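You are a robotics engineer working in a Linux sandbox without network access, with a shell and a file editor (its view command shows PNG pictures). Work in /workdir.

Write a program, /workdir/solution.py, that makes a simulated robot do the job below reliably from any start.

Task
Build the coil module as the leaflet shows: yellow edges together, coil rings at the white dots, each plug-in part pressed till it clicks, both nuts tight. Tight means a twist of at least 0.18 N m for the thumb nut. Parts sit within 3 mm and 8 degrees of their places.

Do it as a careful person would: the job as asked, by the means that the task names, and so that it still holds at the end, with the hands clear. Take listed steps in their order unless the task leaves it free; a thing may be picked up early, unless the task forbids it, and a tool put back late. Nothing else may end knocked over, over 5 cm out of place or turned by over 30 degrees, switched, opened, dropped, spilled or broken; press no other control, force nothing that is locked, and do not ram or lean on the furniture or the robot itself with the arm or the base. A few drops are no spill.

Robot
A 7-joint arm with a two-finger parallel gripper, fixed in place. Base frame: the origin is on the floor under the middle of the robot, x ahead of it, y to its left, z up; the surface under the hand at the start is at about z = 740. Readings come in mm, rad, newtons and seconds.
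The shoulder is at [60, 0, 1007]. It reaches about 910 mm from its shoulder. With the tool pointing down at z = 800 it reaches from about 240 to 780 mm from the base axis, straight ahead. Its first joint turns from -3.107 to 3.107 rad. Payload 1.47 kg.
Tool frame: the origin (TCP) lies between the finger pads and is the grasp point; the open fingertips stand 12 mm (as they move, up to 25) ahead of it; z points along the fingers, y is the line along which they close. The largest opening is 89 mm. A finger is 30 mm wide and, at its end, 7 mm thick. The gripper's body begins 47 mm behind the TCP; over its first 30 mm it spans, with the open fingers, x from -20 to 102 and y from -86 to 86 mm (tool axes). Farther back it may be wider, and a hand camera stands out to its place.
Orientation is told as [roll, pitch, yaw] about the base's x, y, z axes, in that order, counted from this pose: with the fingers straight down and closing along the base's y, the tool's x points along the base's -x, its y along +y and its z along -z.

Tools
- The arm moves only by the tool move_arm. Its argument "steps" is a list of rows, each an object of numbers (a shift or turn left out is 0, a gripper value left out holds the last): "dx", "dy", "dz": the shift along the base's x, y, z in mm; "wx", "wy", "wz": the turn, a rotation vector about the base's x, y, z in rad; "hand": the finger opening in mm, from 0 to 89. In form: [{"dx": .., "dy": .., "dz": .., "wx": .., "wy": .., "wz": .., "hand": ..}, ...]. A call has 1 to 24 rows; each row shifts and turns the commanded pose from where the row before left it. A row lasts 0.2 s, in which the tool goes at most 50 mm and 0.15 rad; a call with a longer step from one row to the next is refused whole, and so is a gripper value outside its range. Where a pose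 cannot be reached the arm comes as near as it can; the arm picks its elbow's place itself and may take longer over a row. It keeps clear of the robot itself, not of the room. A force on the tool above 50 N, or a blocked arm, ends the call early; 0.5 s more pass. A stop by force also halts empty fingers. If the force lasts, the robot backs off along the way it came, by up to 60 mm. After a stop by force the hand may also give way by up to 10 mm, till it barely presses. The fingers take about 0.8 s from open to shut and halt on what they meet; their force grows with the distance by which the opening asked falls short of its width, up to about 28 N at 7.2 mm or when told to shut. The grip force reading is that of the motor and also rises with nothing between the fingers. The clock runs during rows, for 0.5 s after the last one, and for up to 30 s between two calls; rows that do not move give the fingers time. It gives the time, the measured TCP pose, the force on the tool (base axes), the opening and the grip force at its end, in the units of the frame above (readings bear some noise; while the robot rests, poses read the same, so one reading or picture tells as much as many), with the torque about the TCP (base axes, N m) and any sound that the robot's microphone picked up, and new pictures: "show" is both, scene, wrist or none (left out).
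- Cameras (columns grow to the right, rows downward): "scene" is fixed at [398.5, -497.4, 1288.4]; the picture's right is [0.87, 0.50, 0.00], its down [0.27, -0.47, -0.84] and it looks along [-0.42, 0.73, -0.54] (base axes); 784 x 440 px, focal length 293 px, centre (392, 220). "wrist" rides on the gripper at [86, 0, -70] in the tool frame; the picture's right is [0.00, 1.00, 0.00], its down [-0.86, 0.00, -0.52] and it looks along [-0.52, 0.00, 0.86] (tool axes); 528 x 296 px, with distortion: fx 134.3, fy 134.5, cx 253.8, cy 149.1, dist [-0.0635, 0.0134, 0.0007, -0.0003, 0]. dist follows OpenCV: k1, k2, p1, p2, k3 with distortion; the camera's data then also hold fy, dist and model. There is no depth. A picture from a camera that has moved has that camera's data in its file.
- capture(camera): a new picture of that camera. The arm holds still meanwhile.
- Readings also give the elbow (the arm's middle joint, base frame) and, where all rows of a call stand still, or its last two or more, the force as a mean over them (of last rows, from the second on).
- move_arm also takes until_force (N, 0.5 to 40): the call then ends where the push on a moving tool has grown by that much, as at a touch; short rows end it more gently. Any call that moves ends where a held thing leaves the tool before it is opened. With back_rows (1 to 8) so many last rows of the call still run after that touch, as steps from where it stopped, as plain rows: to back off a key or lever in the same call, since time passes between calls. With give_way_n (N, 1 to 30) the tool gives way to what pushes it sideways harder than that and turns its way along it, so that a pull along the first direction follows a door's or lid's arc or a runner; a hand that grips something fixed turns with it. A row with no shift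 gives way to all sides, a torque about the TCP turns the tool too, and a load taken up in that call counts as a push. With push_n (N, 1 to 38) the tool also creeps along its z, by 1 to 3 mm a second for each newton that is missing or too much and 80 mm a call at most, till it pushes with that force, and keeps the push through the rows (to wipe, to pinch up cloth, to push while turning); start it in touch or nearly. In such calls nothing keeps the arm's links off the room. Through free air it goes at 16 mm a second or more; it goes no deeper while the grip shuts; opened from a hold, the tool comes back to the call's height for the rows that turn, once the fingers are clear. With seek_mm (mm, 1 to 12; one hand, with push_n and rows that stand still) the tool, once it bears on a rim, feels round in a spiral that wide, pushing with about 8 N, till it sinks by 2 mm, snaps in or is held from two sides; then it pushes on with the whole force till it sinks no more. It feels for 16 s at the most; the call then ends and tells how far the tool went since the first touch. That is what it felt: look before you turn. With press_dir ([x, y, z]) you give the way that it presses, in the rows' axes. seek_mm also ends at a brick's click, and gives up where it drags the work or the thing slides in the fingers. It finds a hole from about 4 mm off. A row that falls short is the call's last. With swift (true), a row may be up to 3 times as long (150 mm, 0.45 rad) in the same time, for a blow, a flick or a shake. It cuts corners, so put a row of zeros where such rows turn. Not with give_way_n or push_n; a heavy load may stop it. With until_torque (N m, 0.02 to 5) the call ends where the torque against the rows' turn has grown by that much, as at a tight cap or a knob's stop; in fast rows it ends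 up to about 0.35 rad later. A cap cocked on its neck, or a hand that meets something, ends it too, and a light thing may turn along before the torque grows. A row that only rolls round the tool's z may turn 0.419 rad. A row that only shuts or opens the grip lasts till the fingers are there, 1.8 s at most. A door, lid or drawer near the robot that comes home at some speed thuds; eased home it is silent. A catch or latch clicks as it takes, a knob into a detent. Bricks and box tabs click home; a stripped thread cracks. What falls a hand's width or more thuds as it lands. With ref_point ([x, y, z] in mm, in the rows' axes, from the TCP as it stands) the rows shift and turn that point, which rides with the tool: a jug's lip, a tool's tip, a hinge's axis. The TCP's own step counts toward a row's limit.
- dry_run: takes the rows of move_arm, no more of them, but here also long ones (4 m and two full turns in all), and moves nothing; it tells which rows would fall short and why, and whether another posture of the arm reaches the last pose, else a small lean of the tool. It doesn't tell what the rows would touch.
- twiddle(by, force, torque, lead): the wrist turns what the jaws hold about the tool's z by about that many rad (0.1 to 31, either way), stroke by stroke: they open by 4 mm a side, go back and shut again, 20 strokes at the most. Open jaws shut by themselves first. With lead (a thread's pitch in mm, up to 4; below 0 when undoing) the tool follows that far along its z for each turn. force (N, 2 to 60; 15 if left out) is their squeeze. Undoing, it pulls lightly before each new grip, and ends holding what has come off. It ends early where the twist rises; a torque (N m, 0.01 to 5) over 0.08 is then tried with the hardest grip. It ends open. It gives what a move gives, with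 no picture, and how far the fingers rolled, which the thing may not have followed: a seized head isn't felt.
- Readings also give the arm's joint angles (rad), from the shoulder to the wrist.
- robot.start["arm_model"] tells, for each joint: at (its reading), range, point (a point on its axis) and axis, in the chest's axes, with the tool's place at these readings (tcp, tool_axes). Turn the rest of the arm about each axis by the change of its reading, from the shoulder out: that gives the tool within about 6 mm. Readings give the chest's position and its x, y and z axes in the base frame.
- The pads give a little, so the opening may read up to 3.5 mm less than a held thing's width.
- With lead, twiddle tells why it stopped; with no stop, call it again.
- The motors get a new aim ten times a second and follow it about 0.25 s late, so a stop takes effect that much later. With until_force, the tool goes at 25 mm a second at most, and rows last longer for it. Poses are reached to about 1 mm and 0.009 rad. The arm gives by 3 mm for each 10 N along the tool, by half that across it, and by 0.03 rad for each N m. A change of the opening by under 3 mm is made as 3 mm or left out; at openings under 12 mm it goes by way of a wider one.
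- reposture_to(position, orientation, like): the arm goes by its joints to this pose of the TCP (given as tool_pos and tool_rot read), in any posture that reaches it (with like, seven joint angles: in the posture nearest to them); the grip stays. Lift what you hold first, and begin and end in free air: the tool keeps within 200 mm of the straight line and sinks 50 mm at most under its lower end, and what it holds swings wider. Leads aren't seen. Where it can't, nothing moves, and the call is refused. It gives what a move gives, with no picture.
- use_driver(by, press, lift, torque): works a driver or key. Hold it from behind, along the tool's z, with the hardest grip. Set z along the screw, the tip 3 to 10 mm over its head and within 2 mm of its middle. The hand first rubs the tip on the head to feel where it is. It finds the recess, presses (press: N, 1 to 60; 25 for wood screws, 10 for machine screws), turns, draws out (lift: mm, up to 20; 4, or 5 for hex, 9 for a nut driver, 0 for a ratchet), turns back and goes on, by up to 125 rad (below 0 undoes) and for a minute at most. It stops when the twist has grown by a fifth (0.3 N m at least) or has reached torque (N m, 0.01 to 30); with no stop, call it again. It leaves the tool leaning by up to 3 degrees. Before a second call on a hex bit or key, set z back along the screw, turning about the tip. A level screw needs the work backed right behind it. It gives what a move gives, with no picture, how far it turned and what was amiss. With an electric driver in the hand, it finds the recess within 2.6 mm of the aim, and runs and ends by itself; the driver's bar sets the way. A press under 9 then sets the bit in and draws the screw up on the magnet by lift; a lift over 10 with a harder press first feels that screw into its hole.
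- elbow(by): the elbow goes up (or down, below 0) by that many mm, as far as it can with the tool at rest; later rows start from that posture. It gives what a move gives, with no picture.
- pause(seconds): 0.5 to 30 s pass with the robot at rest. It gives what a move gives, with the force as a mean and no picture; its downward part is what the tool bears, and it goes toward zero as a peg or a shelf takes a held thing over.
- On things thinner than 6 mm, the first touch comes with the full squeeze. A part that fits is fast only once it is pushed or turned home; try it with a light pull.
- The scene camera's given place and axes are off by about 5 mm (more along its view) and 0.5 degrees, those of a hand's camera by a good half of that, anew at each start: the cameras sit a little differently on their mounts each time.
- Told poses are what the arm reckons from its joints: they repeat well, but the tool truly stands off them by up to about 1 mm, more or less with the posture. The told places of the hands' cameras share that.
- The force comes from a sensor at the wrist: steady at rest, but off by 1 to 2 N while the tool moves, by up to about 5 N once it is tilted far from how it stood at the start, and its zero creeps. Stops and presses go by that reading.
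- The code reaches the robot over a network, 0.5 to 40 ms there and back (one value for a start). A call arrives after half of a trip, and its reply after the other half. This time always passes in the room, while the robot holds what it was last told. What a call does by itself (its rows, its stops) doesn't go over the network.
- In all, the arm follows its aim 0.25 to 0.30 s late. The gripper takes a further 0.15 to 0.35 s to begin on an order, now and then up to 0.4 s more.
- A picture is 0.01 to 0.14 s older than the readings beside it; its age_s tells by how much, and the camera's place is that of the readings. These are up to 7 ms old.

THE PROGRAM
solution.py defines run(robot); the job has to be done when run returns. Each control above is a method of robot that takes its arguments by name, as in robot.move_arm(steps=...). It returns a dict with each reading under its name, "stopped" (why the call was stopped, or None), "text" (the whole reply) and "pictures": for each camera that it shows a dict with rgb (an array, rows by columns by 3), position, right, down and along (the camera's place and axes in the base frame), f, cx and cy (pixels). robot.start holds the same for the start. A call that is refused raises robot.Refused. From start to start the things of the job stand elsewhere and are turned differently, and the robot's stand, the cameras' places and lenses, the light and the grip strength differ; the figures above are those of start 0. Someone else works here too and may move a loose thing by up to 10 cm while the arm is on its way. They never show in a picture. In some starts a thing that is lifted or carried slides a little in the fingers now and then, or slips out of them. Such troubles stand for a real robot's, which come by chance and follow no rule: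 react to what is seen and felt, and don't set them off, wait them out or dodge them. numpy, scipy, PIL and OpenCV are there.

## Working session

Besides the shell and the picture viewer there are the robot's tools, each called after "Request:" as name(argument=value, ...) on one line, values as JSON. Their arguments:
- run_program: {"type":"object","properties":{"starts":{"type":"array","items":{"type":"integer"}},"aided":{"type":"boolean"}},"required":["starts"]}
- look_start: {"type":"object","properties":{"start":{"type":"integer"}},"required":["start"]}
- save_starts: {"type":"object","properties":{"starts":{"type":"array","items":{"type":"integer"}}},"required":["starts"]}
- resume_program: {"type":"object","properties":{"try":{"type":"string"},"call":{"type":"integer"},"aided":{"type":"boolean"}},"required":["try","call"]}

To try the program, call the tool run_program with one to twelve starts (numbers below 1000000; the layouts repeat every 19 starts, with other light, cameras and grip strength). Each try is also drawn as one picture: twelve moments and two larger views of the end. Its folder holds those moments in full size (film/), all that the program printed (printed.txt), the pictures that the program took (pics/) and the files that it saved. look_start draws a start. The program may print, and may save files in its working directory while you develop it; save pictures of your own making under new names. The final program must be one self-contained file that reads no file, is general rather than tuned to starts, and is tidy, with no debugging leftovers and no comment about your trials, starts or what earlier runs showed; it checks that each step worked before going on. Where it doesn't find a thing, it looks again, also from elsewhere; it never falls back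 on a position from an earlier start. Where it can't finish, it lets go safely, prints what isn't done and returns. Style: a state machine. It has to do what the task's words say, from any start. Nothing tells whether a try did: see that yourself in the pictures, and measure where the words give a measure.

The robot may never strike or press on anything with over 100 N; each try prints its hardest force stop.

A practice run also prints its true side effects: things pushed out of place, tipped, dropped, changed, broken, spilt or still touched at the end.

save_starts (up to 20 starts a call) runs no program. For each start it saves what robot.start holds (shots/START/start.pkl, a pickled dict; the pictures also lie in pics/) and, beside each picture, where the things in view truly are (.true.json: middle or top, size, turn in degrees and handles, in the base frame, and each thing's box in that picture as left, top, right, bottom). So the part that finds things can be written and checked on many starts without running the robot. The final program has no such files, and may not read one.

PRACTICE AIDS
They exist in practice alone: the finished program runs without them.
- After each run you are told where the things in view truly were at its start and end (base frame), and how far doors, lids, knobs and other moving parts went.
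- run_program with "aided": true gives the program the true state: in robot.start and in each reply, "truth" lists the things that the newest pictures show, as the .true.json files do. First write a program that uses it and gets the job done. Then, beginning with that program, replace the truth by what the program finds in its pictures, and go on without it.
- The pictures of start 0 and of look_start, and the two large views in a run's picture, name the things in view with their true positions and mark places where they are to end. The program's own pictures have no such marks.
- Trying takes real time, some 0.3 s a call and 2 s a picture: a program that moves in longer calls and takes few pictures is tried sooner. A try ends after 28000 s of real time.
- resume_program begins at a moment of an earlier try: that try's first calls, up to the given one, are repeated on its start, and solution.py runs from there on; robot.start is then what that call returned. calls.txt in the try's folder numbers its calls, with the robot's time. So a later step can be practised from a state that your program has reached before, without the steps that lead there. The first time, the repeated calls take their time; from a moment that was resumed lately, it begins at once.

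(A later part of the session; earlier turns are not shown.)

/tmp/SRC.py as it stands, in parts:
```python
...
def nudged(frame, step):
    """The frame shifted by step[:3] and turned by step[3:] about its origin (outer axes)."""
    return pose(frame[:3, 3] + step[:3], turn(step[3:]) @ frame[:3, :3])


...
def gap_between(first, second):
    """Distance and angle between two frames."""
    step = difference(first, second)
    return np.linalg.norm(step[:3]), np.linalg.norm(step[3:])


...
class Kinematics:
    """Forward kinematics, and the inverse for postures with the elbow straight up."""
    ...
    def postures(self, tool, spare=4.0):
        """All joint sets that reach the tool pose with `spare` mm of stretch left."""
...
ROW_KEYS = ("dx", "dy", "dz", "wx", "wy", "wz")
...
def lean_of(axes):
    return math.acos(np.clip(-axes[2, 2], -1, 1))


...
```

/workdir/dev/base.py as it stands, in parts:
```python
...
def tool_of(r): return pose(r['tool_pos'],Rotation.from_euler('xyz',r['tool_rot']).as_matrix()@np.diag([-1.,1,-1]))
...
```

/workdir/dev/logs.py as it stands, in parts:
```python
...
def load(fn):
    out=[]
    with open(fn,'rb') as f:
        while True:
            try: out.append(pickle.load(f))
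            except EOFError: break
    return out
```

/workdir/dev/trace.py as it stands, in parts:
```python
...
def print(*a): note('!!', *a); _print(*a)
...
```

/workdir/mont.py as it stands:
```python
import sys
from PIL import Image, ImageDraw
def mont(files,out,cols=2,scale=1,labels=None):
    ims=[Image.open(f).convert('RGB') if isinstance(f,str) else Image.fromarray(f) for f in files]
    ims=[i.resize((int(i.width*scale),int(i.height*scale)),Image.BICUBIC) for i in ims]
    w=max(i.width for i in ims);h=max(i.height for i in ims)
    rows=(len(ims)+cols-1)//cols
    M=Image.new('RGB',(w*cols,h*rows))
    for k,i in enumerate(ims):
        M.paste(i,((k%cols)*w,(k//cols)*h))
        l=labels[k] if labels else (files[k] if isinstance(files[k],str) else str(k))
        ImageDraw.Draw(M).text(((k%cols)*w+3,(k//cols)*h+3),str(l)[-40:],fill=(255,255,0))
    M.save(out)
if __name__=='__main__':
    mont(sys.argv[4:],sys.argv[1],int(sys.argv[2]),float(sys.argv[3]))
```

```bash
cd /workdir; export OMP_NUM_THREADS=1; cat dev/record.py dev/logs.py | head -70; sed -n 240,256p runs/023_start1/calls.txt | cut -c1-200; cat src/b_kinematics.py
```

```text
# ======== development only
import pickle as _pickle, time as _time, traceback as _tb
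class Recorder:
    def __init__(s, robot, fn='log.pkl'):
        s._r = robot; s.start = robot.start; s.Refused = robot.Refused; s._f = open(fn, 'wb'); s.n = 0; s.truth = None
        _pickle.dump(('start', {}, dict(robot.start)), s._f)
    def __getattr__(s, name):
        f = getattr(s._r, name)
        def call(**k):
            s.n += 1
            try:
                r = f(**k)
            except s.Refused as e:
                _pickle.dump((name, k, ('refused', str(e))), s._f); s._f.flush(); raise
            _pickle.dump((name, k, dict(r)), s._f); s._f.flush(); s.truth = r.get('truth') or s.truth
            return r
        return call
import pickle
def load(fn):
    out=[]
    with open(fn,'rb') as f:
        while True:
            try: out.append(pickle.load(f))
            except EOFError: break
    return out
240 495.7 s capture
241 496.7 s move_arm
242 498.3 s move_arm
243 499.6 s move_arm
244 500.7 s move_arm
245 503.6 s move_arm
246 505.1 s move_arm
247 506.6 s move_arm
248 507.5 s move_arm
249 507.5 s capture
250 510.8 s move_arm
251 512.1 s move_arm
252 513.8 s reposture_to
253 514.9 s move_arm
254 515.8 s move_arm
255 515.8 s capture
256 517.2 s move_arm
# ---------------------------------------------------------------- the arm's kinematics

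class Kinematics:
    """Forward kinematics, and the inverse for postures with the elbow straight up."""

    AXES = (Z, Y, Z, Y, Z, Y, Z)

    def __init__(self, start):
        model = start["arm_model"]
        self.limits = np.array(model["range"])
        chest = np.array(start["chest position"])
        frame, points = np.eye(4), []
        for point, axis, reading in zip(model["point"], model["axis"], model["at"]):
            point = chest + point
            points.append(apply(frame, point))
            back = turn(-unit(axis) * reading)
            frame = frame @ pose(point - back @ point, back)
        self.shoulder = points[1]
        self.upper = points[3] - points[1]
        self.fore = points[5] - points[3]
        self.hand = apply(frame, chest + model["tcp"]) - points[5]
        self.tool_axes = np.round(frame[:3, :3] @ np.array(model["tool_axes"]).T)

    def links(self, joints):
        """Frames of the upper arm, forearm, wrist and tool."""
        frame, result = pose(self.shoulder), []
        offsets = {3: self.upper, 4: self.fore, 6: self.hand}
        for index, (axis, angle) in enumerate(zip(self.AXES, joints)):
            if index in offsets:
                result.append(frame)
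                frame = frame @ pose(offsets[index])
            frame = frame @ pose(rotation=turn(axis * angle))
        return result + [frame @ pose(rotation=self.tool_axes)]

    def forward(self, joints):
        return self.links(joints)[-1]

    def _for_last_joint(self, tool, last):
        axes = tool[:3, :3] @ self.tool_axes.T
        cos, sin = np.cos(last)[:, None], np.sin(last)[:, None]
        wrist_x = cos * axes[:, 0] - sin * axes[:, 1]
        wrist_y = sin * axes[:, 0] + cos * axes[:, 1]
        wrist = tool[:3, 3] - self.hand[0] * wrist_x - self.hand[2] * axes[:, 2] - self.shoulder
        upper, fore = np.linalg.norm(self.upper), np.linalg.norm(self.fore)
        span = np.linalg.norm(wrist, axis=1)
        bend = np.arccos(np.clip((span ** 2 - upper ** 2 - fore ** 2) / (2 * upper * fore), -1, 1))
        slope = np.arctan2(np.hypot(wrist[:, 0], wrist[:, 1]), wrist[:, 2])
        slope -= np.arctan2(fore * np.sin(bend), upper + fore * np.cos(bend))
        first = np.arctan2(wrist[:, 1], wrist[:, 0])
        second = slope - math.atan2(self.upper[0], self.upper[2])
        pitch = slope + bend - math.atan2(self.fore[0], self.fore[2])
        fore_z = np.c_[np.cos(first) * np.sin(pitch), np.sin(first) * np.sin(pitch), np.cos(pitch)]
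        fore_y = np.c_[-np.sin(first), np.cos(first), 0 * first]
        fore_x = np.c_[np.cos(first) * np.cos(pitch), np.sin(first) * np.cos(pitch), -np.sin(pitch)]
        fifth = np.arctan2(-(fore_x * wrist_y).sum(1), (fore_y * wrist_y).sum(1))
        sixth = np.arctan2(-(fore_z * wrist_x).sum(1), fore_z @ axes[:, 2])
        joints = np.c_[first, second, 0 * first, pitch - second, fifth, sixth, last]
        return joints, (fore_z * wrist_y).sum(1), upper + fore - span

    def postures(self, tool, spare=4.0):
        """All joint sets that reach the tool pose with `spare` mm of stretch left."""
        last = np.linspace(-2.85, 2.85, 96)
        misfit = self._for_last_joint(tool, last)[1]
        index = np.nonzero(misfit[:-1] * misfit[1:] <= 0)[0]
        share = misfit[index] / (misfit[index] - misfit[index + 1] + 1e-12)
        joints, _, slack = self._for_last_joint(tool, last[index] + share * (last[1] - last[0]))
        inside = (joints > self.limits[:, 0] + 0.15) & (joints < self.limits[:, 1] - 0.15)
        return joints[inside.all(1) & (slack > spare) & (np.abs(joints[:, 4]) < 2.0)]

    @staticmethod
    def awkwardness(joints):
        """0 for an easy posture; grows near a straight wrist, a stretched arm or a joint's end."""
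        return (4.0 * max(0.0, 0.5 - abs(joints[5])) + 0.5 * (joints[5] < 0)
                + 3.0 * max(0.0, 0.85 - joints[3]) + 3.0 * max(0.0, joints[3] - 2.6)
                + 1.5 * max(0.0, abs(joints[6]) - 2.3) + 1.0 * max(0.0, abs(joints[4]) - 1.2))

    def solve(self, tool, near=None, spare=4.0):
        """The easiest posture for a tool pose (or the one nearest to `near`), or None."""
        options = self.postures(tool, spare)
        if not len(options):
            return None
        if near is None:
            return min(options, key=self.awkwardness)
        return min(options, key=lambda joints: np.abs(joints - near).max())
```

```bash
cd /workdir; export OMP_NUM_THREADS=1; cat > dev/x.py <<'E'
from base import *
L=load('runs/023_start1/log.pkl')
kin=Kinematics(L[0][2])
for i in range(243,256):
    n,k,r=L[i]
    if n=='capture': print(i,n);continue
    T=tool_of(r);s=kin.postures(T,0)
    print(i,n,len(k.get('steps',[])),r['tool_pos'],np.array(r['joint angles']),r['stopped'],'lean %.0f'%np.degrees(lean_of(T[:3,:3])),s)
    if n=='move_arm':
        T0=tool_of(L[i-1][2]) if 'tool_pos' in L[i-1][2] else None
        if T0 is not None:
            for row in k['steps']: T0=nudged(T0,np.array([row.get(q,0) for q in ROW_KEYS]))
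            print('    commanded miss',gap_between(T0,T))
E
python dev/x.py
```

```text
243 move_arm 1 [77.1, 622.2, 776.2] [ 2.16  1.04 -0.28  1.67  1.58 -0.71 -0.51] None lean 59 [[ 1.93  1.02  0.    1.66  1.42 -0.89 -0.54]
 [ 1.73  0.66  0.    1.94 -1.85  0.78  2.53]]
    commanded miss (np.float64(0.0), np.float64(0.0))
244 move_arm 3 [76.8, 621.2, 790.5] [ 2.18  1.01 -0.3   1.68  1.61 -0.7  -0.54] None lean 59 [[ 1.94  0.98  0.    1.68  1.44 -0.89 -0.56]
 [ 1.73  0.62  0.    1.96 -1.83  0.77  2.5 ]]
    commanded miss (np.float64(1.0611018263768404), np.float64(0.0))
245 move_arm 21 [104.0, 718.6, 845.8] [ 1.31  1.31  0.97  0.47  2.2  -0.94 -2.37] None lean 35 [[1.52 0.69 0.   1.67 0.45 0.2  0.18]]
    commanded miss (np.float64(295.3809753164319), np.float64(0.8172310643151234))
246 move_arm 8 [124.2, 694.4, 853.1] [ 1.24  1.36  1.31  0.47  1.9  -1.12 -2.35] None lean 30 [[1.48 0.62 0.   1.72 0.38 0.32 0.23]]
    commanded miss (np.float64(266.56536236618695), np.float64(0.7339524138561505))Traceback (most recent call last):
  File "/workdir/dev/x.py", line 7, in <module>
    T=tool_of(r);s=kin.postures(T,0)
  File "/workdir/dev/base.py", line 47, in tool_of
    def tool_of(r): return pose(r['tool_pos'],Rotation.from_euler('xyz',r['tool_rot']).as_matrix()@np.diag([-1.,1,-1]))
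                                ~^^^^^^^^^^^^
TypeError: tuple indices must be integers or slices, not str
```

```bash
cd /workdir; export OMP_NUM_THREADS=1; cat > dev/x.py <<'E'
from base import *
L=load('runs/023_start1/log.pkl')
kin=Kinematics(L[0][2])
print(kin.limits)
for i in (245,246,247,248): 
    n,k,r=L[i];print(i,n,r if isinstance(r,tuple) else r['text'][:900], k if n!='move_arm' else '')
# all calls of all recent runs where the commanded pose was missed
for run in sorted(glob.glob('runs/02[23]_*/log.pkl')):
    try: L=load(run)
    except Exception as e: print(run,e);continue
    prev=L[0][2];out=[];nrep=0
    for i,(n,k,r) in enumerate(L[1:],1):
        if isinstance(r,tuple): out.append('%d %s refused'%(i,n));continue
        if 'tool_pos' not in r: continue
        nrep+=n=='reposture_to'
        if n=='move_arm' and not r['stopped'] and 'push_n' not in k:
            T0=tool_of(prev)
            for row in k['steps']: T0=nudged(T0,np.array([row.get(q,0) for q in ROW_KEYS]))
            d,a=gap_between(T0,tool_of(r))
            if d>5 or a>.05: out.append('%d: %.0f %.2f'%(i,d,a))
        prev=r
    print(run,nrep,out)
E
python dev/x.py
```

```text
[[-3.05  3.05]
 [-2.02  2.06]
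 [-3.05  3.05]
 [-0.05  3.16]
 [-3.05  3.05]
 [-1.66  3.11]
 [-3.05  3.05]]
245 move_arm time: 503.6
tool_pos: [104.0, 718.6, 845.8]
tool_rot: [-0.441, 0.429, -2.309]
contact_force: [-0.7, 0.1, 0.0]
moment: [-0.01, -0.09, -0.08]
finger_gap: 6.8
finger_force: 27.4
joint angles: [1.311, 1.314, 0.974, 0.469, 2.204, -0.944, -2.374]
elbow: [92.9, 292.0, 1052.9]
out of reach, approached as far as the arm can: row 9 (row 9: the arm is stretched; short by 10.0 mm and 0.07 rad)
joints allow a turn about the tool's z of: [5.411, -0.698]
chest position: [0.1, -0.2, 1007.0]
chest axes: [[1.0, -0.0001, 0.0], [0.0001, 1.0, 0.0], [0.0, 0.0, 1.0]] 
246 move_arm time: 505.1
tool_pos: [124.2, 694.4, 853.1]
tool_rot: [-0.391, 0.36, -2.297]
contact_force: [-0.5, 0.3, -0.1]
moment: [-0.02, -0.06, -0.06]
finger_gap: 6.5
finger_force: 27.9
joint angles: [1.244, 1.36, 1.311, 0.473, 1.899, -1.119, -2.354]
elbow: [105.0, 290.1, 1055.1]
out of reach, approached as far as the arm can: row 1 (row 1: the arm is stretched; short by 10.0 mm and 0.035 rad)
joints allow a turn about the tool's z of: [5.411, -0.698]
chest position: [0.1, -0.2, 1007.0]
chest axes: [[1.0, 0.0, 0.0], [0.0, 1.0, 0.0], [0.0, 0.0, 1.0]] 
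247 reposture_to ('refused', 'it found no way there; nothing moved') {'position': [301.4490291864319, 504.82120951435394, 913.9256217714498], 'orientation': [-3.499648792981702e-07, -0.26179943515675763, -2.3455223762001562], 'like': [1.092951474883181, 0.5607045284310386, 0.0, 1.392694585685792, 0.07644691077004212, 1.4394049941474045, 0.27729365566325515]}
248 move_arm time: 506.6
tool_pos: [130.4, 685.4, 854.2]
tool_rot: [-0.375, 0.337, -2.294]
contact_force: [-0.6, 0.2, 0.0]
moment: [-0.01, -0.08, -0.06]
finger_gap: 6.5
finger_force: 27.6
joint angles: [1.183, 1.393, 1.511, 0.564, 1.7, -1.192, -2.302]
elbow: [121.2, 287.1, 1056.1]
out of reach, approached as far as the arm can: row 1 (row 1: the arm is stretched; short by 32.0 mm and 0.087 rad)
joints allow a turn about the tool's z of: [5.411, -0.698]
chest position: [0.1, -0.2, 1007.0]
chest axes: [[1.0, 0.0, 0.0], [0.0, 1.0, 0.0], [0.0, 0.0, 1.0]] 
runs/022_start10/log.pkl 47 ['1265: 5 0.02', '1276: 6 0.02', '1471: 6 0.02']
runs/022_start6/log.pkl 2 []
runs/022_start8/log.pkl 38 ['913: 7 0.01', '1104: 7 0.01']
runs/022_start9/log.pkl 49 ['588: 18 0.01', '599: 9 0.01', '610: 10 0.03', '760: 5 0.03', '761: 129 0.58', '762: 145 0.60', '763 reposture_to refused', '1032: 7 0.00']
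runs/023_start1/log.pkl 37 ['245: 295 0.82', '246: 267 0.73', '247 reposture_to refused', '248: 252 0.71', '249: 226 0.64', '346 reposture_to refused', '908: 6 0.00']
runs/023_start15/log.pkl 44 ['928: 11 0.02']
runs/023_start16/log.pkl 45 ['841: 8 0.01']
runs/023_start7/log.pkl 28 ['70: 9 0.02', '72: 8 0.02', '786 reposture_to refused', '833: 9 0.00', '986: 26 0.00']
```

```bash
cd /workdir; export OMP_NUM_THREADS=1; cat > dev/x.py <<'E'
from base import *
for run in sorted(glob.glob('runs/02[23]_*/log.pkl')):
    L=load(run)
    prev=L[0][2];print(run)
    for i,(n,k,r) in enumerate(L[1:],1):
        if isinstance(r,tuple): print('  ',i,'refused',np.array(prev['joint angles']),np.array(k['like']),'dist %.0f'%np.linalg.norm(np.array(k['position'])-prev['tool_pos']),r[1][:40]);continue
        if 'tool_pos' not in r: continue
        a,b=np.array(prev['joint angles']),np.array(r['joint angles'])
        short=[l for l in r['text'].split('\n') if 'out of reach' in l]
        if a[5]*b[5]<0 or short: print('  ',i,n[:4],len(k.get('steps',[])),a,b,short[0][44:130] if short else '')
        prev=r
E
python dev/x.py | cut -c1-220
```

```text
runs/022_start10/log.pkl
   332 move 24 [ 1.28  0.33  0.33  2.1  -0.16  0.74 -1.99] [ 0.34  0.82  1.07  2.75  0.01 -0.82 -1.24] 
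   343 move 19 [ 1.25  0.62  0.04  2.65 -0.5  -1.05 -0.45] [ 1.18  0.97  0.63  1.15 -0.9   1.89 -0.45] 
   384 move 24 [ 1.36  0.17  0.11  2.3  -0.03  0.68 -2.09] [ 1.57  0.15  0.08  2.86  0.39 -0.75 -0.43] 
   392 move 16 [ 1.52  0.75  0.09  2.8   0.28 -1.45 -0.04] [ 1.54  1.02 -0.42  0.93  0.13  1.87 -0.38] 
   533 move 24 [ 0.45  0.33  0.03  2.08 -0.01  0.73 -2.1 ] [ 0.18  0.4   0.4   2.6   0.29 -0.64 -0.57] 
   544 move 24 [ 0.5   0.59  0.02  2.64  0.07 -1.   -0.01] [ 0.79  0.5  -0.62  2.06  1.26  0.98  0.89] 
   652 repo 0 [-0.04 -0.63  0.1   3.07  1.59  0.92 -2.3 ] [-0.35  0.14 -0.04  2.93 -1.57 -1.05  0.09] 
   662 move 24 [-0.39  0.73  0.02  2.87 -1.25 -1.12 -0.51] [-0.72  0.27  0.98  2.35 -0.12  0.47  1.44] 
runs/022_start6/log.pkl
runs/022_start8/log.pkl
   414 move 24 [ 1.06  0.21  0.24  2.25 -0.08  0.68 -2.04] [ 1.74  0.16 -0.23  2.79  0.47 -0.43 -0.21] 
   424 move 18 [ 1.64  0.31 -0.15  2.82  0.38 -0.65  0.07] [ 1.83  1.05 -0.92  1.26  0.35  1.85 -0.66] 
runs/022_start9/log.pkl
   82 move 17 [ 1.5   1.01 -0.08  1.22 -0.97  0.48  1.47] [ 1.16  0.31 -0.48  2.19 -0.86 -0.19  0.92] 
   93 move 22 [ 0.78  0.42 -0.07  1.9  -2.23 -0.06  2.22] [ 0.55  0.59  0.23  1.89 -2.51  0.14  2.42] 
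   749 move 24 [ 0.69  0.1  -0.01  2.38  0.    0.66  2.11] [-1.01  0.91  1.21  2.65 -0.35 -0.09 -0.96] 
   750 move 4 [-1.01  0.91  1.21  2.65 -0.35 -0.09 -0.96] [-1.24  1.23  1.17  2.68 -0.56  0.12 -1.3 ] 
   752 repo 0 [-1.44  1.17  1.58  2.72 -0.41  0.33 -1.11] [ 0.01  0.35  0.01  2.34 -1.8  -1.09  0.51] 
   760 move 24 [-0.04  0.79  0.04  2.32 -1.6  -1.02  0.04] [ 1.05  1.45 -1.61  1.6  -1.61 -1.66  3.06] an: row 24 (row 24: joint 6, 7 at its end (1 is at the shoulder); short by 5.0 mm and 
   761 move 7 [ 1.05  1.45 -1.61  1.6  -1.61 -1.66  3.06] [ 1.06  1.45 -1.61  1.61 -1.61 -1.66  3.06] an: row 1 (row 1: joint 6, 7 at its end (1 is at the shoulder); short by 16.0 mm and 0
   762 move 6 [ 1.06  1.45 -1.61  1.61 -1.61 -1.66  3.06] [ 1.06  1.45 -1.6   1.61 -1.61 -1.67  3.06] an: row 1 (row 1: joint 6, 7 at its end (1 is at the shoulder); short by 27.0 mm and 0
   763 refused [ 1.06  1.45 -1.6   1.61 -1.61 -1.67  3.06] [0.43 0.16 0.   2.12 0.58 1.09 0.97] dist 145 it found no way there; nothing moved
   774 repo 0 [ 1.36  0.65 -1.03  1.73 -2.53 -1.13  0.51] [ 0.85 -0.03 -0.18  2.32 -0.01  0.85 -2.09] 
   992 move 16 [ 0.01  0.49  0.35  1.96 -0.08  1.17  0.26] [-0.86  0.87  0.77  2.42 -0.8  -0.57 -0.42] 
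   1011 move 24 [-0.18  0.65  0.04  2.31 -1.04 -0.95  0.16] [-0.56  0.72  0.97  1.8  -0.74  0.98 -1.56] 
runs/023_start1/log.pkl
   237 move 24 [ 1.82  0.86 -0.43  1.26  0.37  1.1   1.93] [ 2.15  0.92 -0.3   1.69  1.59 -0.65 -0.54] 
   245 move 21 [ 2.18  1.01 -0.3   1.68  1.61 -0.7  -0.54] [ 1.31  1.31  0.97  0.47  2.2  -0.94 -2.37] an: row 9 (row 9: the arm is stretched; short by 10.0 mm and 0.07 rad)
   246 move 8 [ 1.31  1.31  0.97  0.47  2.2  -0.94 -2.37] [ 1.24  1.36  1.31  0.47  1.9  -1.12 -2.35] an: row 1 (row 1: the arm is stretched; short by 10.0 mm and 0.035 rad)
   247 refused [ 1.24  1.36  1.31  0.47  1.9  -1.12 -2.35] [1.09 0.56 0.   1.39 0.08 1.44 0.28] dist 267 it found no way there; nothing moved
   248 move 7 [ 1.24  1.36  1.31  0.47  1.9  -1.12 -2.35] [ 1.18  1.39  1.51  0.56  1.7  -1.19 -2.3 ] an: row 1 (row 1: the arm is stretched; short by 32.0 mm and 0.087 rad)
   249 move 7 [ 1.18  1.39  1.51  0.56  1.7  -1.19 -2.3 ] [ 1.22  1.41  1.54  0.43  1.71 -1.27 -2.4 ] an: row 1 (row 1: the arm is stretched; short by 19.0 mm and 0.052 rad)
   262 move 24 [ 1.91  0.91  0.04  1.71  1.44 -0.92 -0.61] [ 1.78  0.61 -0.89  1.64  0.57  1.1   1.26] 
   346 refused [ 2.35  1.26 -1.1   1.25 -0.26  1.36  1.85] [ 1.78  0.94  0.    1.18 -1.14  1.74  2.21] dist 1 it found no way there; nothing moved
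   618 move 24 [ 0.43  0.36 -0.23  2.04  0.12  0.75  2.03] [-0.22  0.51  0.1   2.46 -0.74 -0.73  0.22] 
   630 move 3 [-0.43  0.48  0.28  2.17 -0.69 -0.02  0.52] [-0.56  0.42  0.43  2.18 -0.63  0.05  0.45] 
   653 move 24 [ 0.01  0.57 -0.01  1.69  0.01  0.88  2.1 ] [ 0.14  0.67 -0.36  2.26 -0.52 -0.79  0.59] 
   661 move 24 [ 0.2   0.84 -0.42  2.29 -0.45 -1.1   0.35] [-0.22  0.67  0.07  1.59  0.24  0.99  0.84] 
   860 move 11 [ 0.25  0.89  0.43  1.29  0.68  0.45 -0.46] [-0.06  1.18  0.89  1.51  0.49 -0.1  -1.47] 
   861 move 3 [-0.06  1.18  0.89  1.51  0.49 -0.1  -1.47] [-0.05  0.93  0.82  1.57  0.54  0.02 -1.32] 
runs/023_start15/log.pkl
   495 move 24 [ 1.48  0.83  0.3   1.25 -0.24  1.1  -1.99] [ 1.59  0.68  0.21  2.12  0.4  -0.61 -0.39] 
   503 move 16 [ 1.55  0.78  0.24  2.13  0.38 -0.75 -0.32] [ 1.74  0.88 -0.13  1.13 -0.33  1.45 -0.89] 
runs/023_start16/log.pkl
   745 move 24 [-0.21  0.56  0.39  1.75 -0.27  0.88 -1.93] [-0.59  0.62  0.67  2.43  0.01 -0.6  -0.67] 
   758 move 24 [-0.04  0.68  0.    2.4  -0.38 -0.89  0.02] [-0.24  0.73  0.11  1.49  0.26  1.04  0.76] 
   804 move 24 [-0.14  0.84  0.08  1.44  0.72  0.86  1.3 ] [-0.67  0.68  0.58  2.37 -0.95 -0.53 -0.08] 
   817 move 23 [-0.17  0.56  0.03  2.29 -1.14 -0.77  0.31] [-0.2   0.52  0.54  1.83 -0.34  0.88  1.29] 
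   1036 move 24 [ 0.74  0.17  0.23  2.31 -0.05  0.67 -2.08] [-0.52  1.31  1.41  2.82  0.47 -0.97 -1.8 ] 
   1047 move 18 [ 0.63  0.74  0.07  2.77 -0.44 -1.35 -0.24] [ 0.29  0.61  0.94  2.   -0.82  1.37 -0.26] 
runs/023_start7/log.pkl
   235 move 24 [ 1.08  0.31  0.21  2.04 -0.09  0.8  -2.04] [ 1.51  0.45  0.06  2.58  0.6  -0.77 -0.33] 
   243 move 24 [ 1.45  0.73  0.12  2.59  0.6  -1.22  0.02] [ 1.68  0.45 -0.45  1.89 -0.23  1.08 -0.85] 
   770 move 24 [ 0.32  0.98 -0.    0.99  0.    1.18  2.1 ] [ 0.69  0.79 -0.44  1.82 -0.33 -0.26  1.15] 
   786 refused [-0.14  0.79  0.75  1.48  2.49 -0.58  0.15] [0.41 0.41 0.   2.08 0.7  0.18 2.25] dist 1 it found no way there; nothing moved
   807 move 24 [-0.15  0.78  0.76  1.53  2.44 -0.53  0.19] [ 0.48  0.68 -0.12  1.47  0.09  0.99  1.26] 
   986 move 1 [ 1.06  1.12  0.21  0.5  -0.19  1.53 -0.11] [ 1.07  1.16  0.21  0.38 -0.19  1.6  -0.12] an: row 1 (row 1: the arm is stretched; short by 25.0 mm and 0.0 rad)
```

```bash
cd /workdir; export OMP_NUM_THREADS=1; cp -r src old/src_023; cat dev/ed.py; cat > dev/x.py <<'E'
from base import *
L=load('runs/023_start1/log.pkl')
print({k:(v if k not in('text','truth') else '') for k,v in L[245][2].items()})
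print(L[252][1],L[252][2]['text'][:700])
E
python dev/x.py; cat src/a_geometry.py src/e_hand.py src/h_relief.py
```

```text
import os
def _f(f): return '/workdir/'+f if '.' in f else '/workdir/src/'+f+'.py'
def sub(f,a,b):
    f=_f(f)
    s=open(f).read(); assert s.count(a)==1,(f,s.count(a),a); open(f,'w').write(s.replace(a,b))
def between(f,a,b,new):
    f=_f(f)
    s=open(f).read(); assert s.count(a)==1,(f,s.count(a),a); i=s.index(a); j=s.index(b,i+1) if b else len(s); open(f,'w').write(s[:i]+new+s[j:])
{'stopped': None, 'text': '', 'time': 503.6, 'tool_pos': [104.0, 718.6, 845.8], 'tool_rot': [-0.441, 0.429, -2.309], 'contact_force': [-0.7, 0.1, 0.0], 'moment': [-0.01, -0.09, -0.08], 'finger_gap': 6.8, 'finger_force': 27.4, 'joint angles': [1.311, 1.314, 0.974, 0.469, 2.204, -0.944, -2.374], 'elbow': [92.9, 292.0, 1052.9], 'out of reach, approached as far as the arm can': 'row 9 (row 9: the arm is stretched; short by 10.0 mm and 0.07 rad)', "joints allow a turn about the tool's z of": [5.411, -0.698], 'chest position': [0.1, -0.2, 1007.0], 'chest axes': [[1.0, -0.0001, 0.0], [0.0001, 1.0, 0.0], [0.0, 0.0, 1.0]], 'truth': '', 'pictures': {}}
{'steps': [{'dx': -0.12913353739386224, 'dy': 0.3649014637838377, 'dz': 27.23720674081102, 'wx': 0.0002959098883050135, 'wy': -0.002731045145026508, 'wz': -0.0011615558444674344}, {'dx': -0.12913353739386224, 'dy': 0.3649014637838377, 'dz': 27.23720674081102, 'wx': 0.0002959098883050135, 'wy': -0.002731045145026508, 'wz': -0.0011615558444674344}, {}]} time: 512.1
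tool_pos: [74.4, 620.2, 870.2]
tool_rot: [-0.007, 1.045, -2.325]
contact_force: [-0.9, 0.6, 0.1]
moment: [-0.04, -0.03, -0.12]
finger_gap: 6.5
finger_force: 27.7
joint angles: [1.319, 1.047, 0.871, 1.653, 1.124, -1.391, -0.929]
elbow: [89.2, 272.1, 1124.0]
joints allow a turn about the tool's z of: [4.189, -2.269]
chest position: [0.1, -0.2, 1007.0]
chest axes: [[1.0, 0.0, 0.0], [0.0, 1.0, 0.0], [0.0, 0.0, 1.0]]
import contextlib
import functools
import itertools
import math

import cv2
import numpy as np
from scipy import ndimage
from scipy.spatial import ConvexHull
from scipy.spatial.transform import Rotation

TABLE_Z = 740.0
X, Y, Z = np.eye(3)


class Trouble(Exception):
    """A step did not work out; the state machine looks again and retries."""


# ---------------------------------------------------------------- poses (4 x 4, mm)

def unit(v):
    v = np.asarray(v, float)
    return v / (np.linalg.norm(v, axis=-1, keepdims=True) + 1e-12)


def wrap(angle):
    return (angle + math.pi) % (2 * math.pi) - math.pi


def turn(vector):
    """Rotation matrix of a rotation vector."""
    return cv2.Rodrigues(np.array(vector, float))[0]


def rotvec(matrix):
    return Rotation.from_matrix(matrix[:3, :3]).as_rotvec()


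def pose(position=(0, 0, 0), rotation=None):
    result = np.eye(4)
    result[:3, 3] = position
    if rotation is not None:
        result[:3, :3] = rotation
    return result


def flat_pose(x, y, z, yaw=0.0):
    return pose((x, y, z), turn(Z * yaw))


def poses(positions, rotations):
    """A stack of frames."""
    result = np.tile(np.eye(4), (len(positions), 1, 1))
    result[:, :3, 3], result[:, :3, :3] = positions, rotations
    return result


def turns(vectors):
    """A stack of rotation matrices."""
    return Rotation.from_rotvec(vectors).as_matrix()


def lattice(*axes):
    """All combinations of the axes' values, one in each row."""
    return np.stack(np.meshgrid(*axes, indexing="ij"), -1).reshape(-1, len(axes))


def ramp(value, low, high):
    """0 at low, 1 at high."""
    return np.clip((value - low) / (high - low), 0, 1)


def inverse(frame):
    return pose(-frame[:3, :3].T @ frame[:3, 3], frame[:3, :3].T)


def apply(frame, points):
    return np.asarray(points, float) @ frame[:3, :3].T + frame[:3, 3]


def shifted(frame, offset):
    result = frame.copy()
    result[:3, 3] += offset
    return result


def nudged(frame, step):
    """The frame shifted by step[:3] and turned by step[3:] about its origin (outer axes)."""
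    return pose(frame[:3, 3] + step[:3], turn(step[3:]) @ frame[:3, :3])


def difference(goal, frame):
    """The step with which nudged() takes frame to goal."""
    return np.r_[goal[:3, 3] - frame[:3, 3], rotvec(goal[:3, :3] @ frame[:3, :3].T)]


def gap_between(first, second):
    """Distance and angle between two frames."""
    step = difference(first, second)
    return np.linalg.norm(step[:3]), np.linalg.norm(step[3:])


def heading(vector):
    return math.atan2(vector[1], vector[0])


def direction(angle):
    return np.array([math.cos(angle), math.sin(angle), 0.0])


def hand_down(camera_side, lean=0.0):
    """Tool axes with the fingers down; a positive lean raises the camera's side."""
    return turn(Z * camera_side) @ turn(-Y * lean) @ np.diag([1.0, -1.0, -1.0])


# ---------------------------------------------------------------- the hand's room

def fingertip(gap):
    """How far the fingertips stand ahead of the TCP."""
    return math.sqrt(55.0 ** 2 - (gap / 2 - 9) ** 2) - 29.5


def hand_boxes(gap, narrowest=None):
    """Lower and upper corners (tool frame) of boxes round the hand while it closes from `gap`."""
    half, inner = gap / 2, (gap if narrowest is None else narrowest) / 2
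    near, far = sorted((fingertip(gap), fingertip(2 * inner)))
    finger = [((-15, inner, near - 14), (15, half + 6.5, far)),
              ((-15, inner, near - 36), (15, half + 12.5, far - 14)),
              ((-16, inner, near - 47), (16, half + 19, far - 36)),
              ((-16, inner, near - 55), (16, half + 26, far - 47)),
              ((-17, inner, near - 62), (17, half + 33, far - 55)),
              ((-17, 0, -95), (17, 54.5 + 0.72 * half, far - 62))]
    finger += [((low[0], -high[1], low[2]), (high[0], -low[1], high[2])) for low, high in finger]
    body = [((-21, -48, -77), (27, 48, -47)), ((-38, -53, -150), (38, 53, -77)),
            ((70, -18, -108), (112, 18, -65)), ((30, -14, -150), (100, 14, -92))]
    return np.array(finger + body, float).transpose(1, 0, 2)


def box_corners(low, high):
    picks = np.array(list(itertools.product((0, 1), repeat=3)))
    return low[:, None] + picks * (high - low)[:, None]


def box_points(low, high, spacing):
    """Points all over the faces of boxes."""
    points = []
    for first, last in zip(low, high):
        grid = lattice(*[np.linspace(a, b, math.ceil((b - a) / spacing) + 1) for a, b in zip(first, last)])
        points.append(grid[((grid == first) | (grid == last)).any(1)])
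    return np.concatenate(points)


@functools.cache
def hand_points(gap, narrowest=None):
    """Points on the fingertips, on the fingers' upper parts and on the body."""
    low, high = hand_boxes(gap, narrowest)
    groups = ([0, 1, 6, 7], 3.0), ([2, 3, 4, 8, 9, 10], 6.0), ([5, 11, 12, 13, 14, 15], 14.0)
    return [box_points(low[group], high[group], spacing) for group, spacing in groups]


def hand_margins(gap, narrowest, margin):
    """The hand's points in groups, each with the room it needs beside it and under it."""
    return zip(hand_points(gap, narrowest), (margin, margin + 1.5, 10), (1.0 + margin / 4, 3.0, 8.0))
# ---------------------------------------------------------------- room to move

BENCH_DEPTH = 640.0


def disc(radius):
    return cv2.getStructuringElement(cv2.MORPH_ELLIPSE, (2 * round(radius) + 1,) * 2)


class Relief:
    """How high everything stands over the table, as a map along the bench."""

    CELL, SIZE, CORNER = 1.5, (1120, 880), (-840, -560, 0)

    def __init__(self, bench, things, clutter=None):
        self.back = inverse(bench @ pose(self.CORNER))
        self.map = np.zeros(self.SIZE, np.float32) if clutter is None else clutter.copy()
        self._widened = {}
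        for thing in things:
            for hull in thing.shape.hulls:
                self._raise(self.back @ thing.frame, hull)

    def _raise(self, frame, hull):
        corners = apply(frame, hull.points)[:, :2] / self.CELL
        low = np.clip(np.floor(corners.min(0) - 0.5), 0, self.SIZE).astype(int)
        high = np.clip(np.ceil(corners.max(0) + 1.5), 0, self.SIZE).astype(int)
        cells = lattice(*map(np.arange, low, high)) * self.CELL
        normals = hull.equations[:, :3] @ frame[:3, :3].T
        offsets = hull.equations[:, 3] - normals @ frame[:3, 3] - 0.5 * self.CELL * np.hypot(*normals[:, :2].T)
        upward = normals[:, 2] > 1e-4
        levels = -(cells @ normals[:, :2].T + offsets) / np.where(upward, normals[:, 2], np.minimum(normals[:, 2], -1e-4))
        top = np.minimum(levels[:, upward].min(1), apply(frame, hull.points)[:, 2].max())
        patch = self.map[low[0]:high[0], low[1]:high[1]]
        patch[:] = np.maximum(patch, (top * (top >= levels[:, ~upward].max(1))).reshape(patch.shape))

    def heights(self, points, margin):
        """The greatest height within the margin round each point."""
        step = 1 if margin < 8 else 4
        if margin not in self._widened:
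            coarse = cv2.dilate(self.map, np.ones((step, step)))[::step, ::step]
            self._widened[margin] = cv2.dilate(coarse, disc(margin / self.CELL / step))
        widened = self._widened[margin]
        cells = (points @ self.back[:2, :3].T + self.back[:2, 3]) / (self.CELL * step) + 0.5
        return widened[tuple(np.clip(cells[..., k], 0, widened.shape[k] - 1).astype(int) for k in (0, 1))]

    def shortfall(self, tools, points, margin, headroom):
        """How far each of the tool poses must rise for its points to be clear; negative if they are."""
        placed = points @ tools[..., :3, :3].swapaxes(-1, -2) + tools[..., None, :3, 3]
        heights = self.heights(placed, margin)
        heights = np.where(heights > 0, heights, -1.3)      # the fingertips may graze the table
        return (heights + TABLE_Z + headroom - placed[..., 2]).max(-1, initial=-np.inf)

    def arm_shortfall(self, links):
        _, elbow, wrist, tool = (link[:3, 3] for link in links)
        flange = apply(links[-1], np.outer((-185, -225, -265), Z))
        points = np.r_[flange, np.linspace(elbow, wrist, 8), [(wrist + flange[-1]) / 2]]
        return self.shortfall(np.eye(4), points, 45, 58.0)
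```

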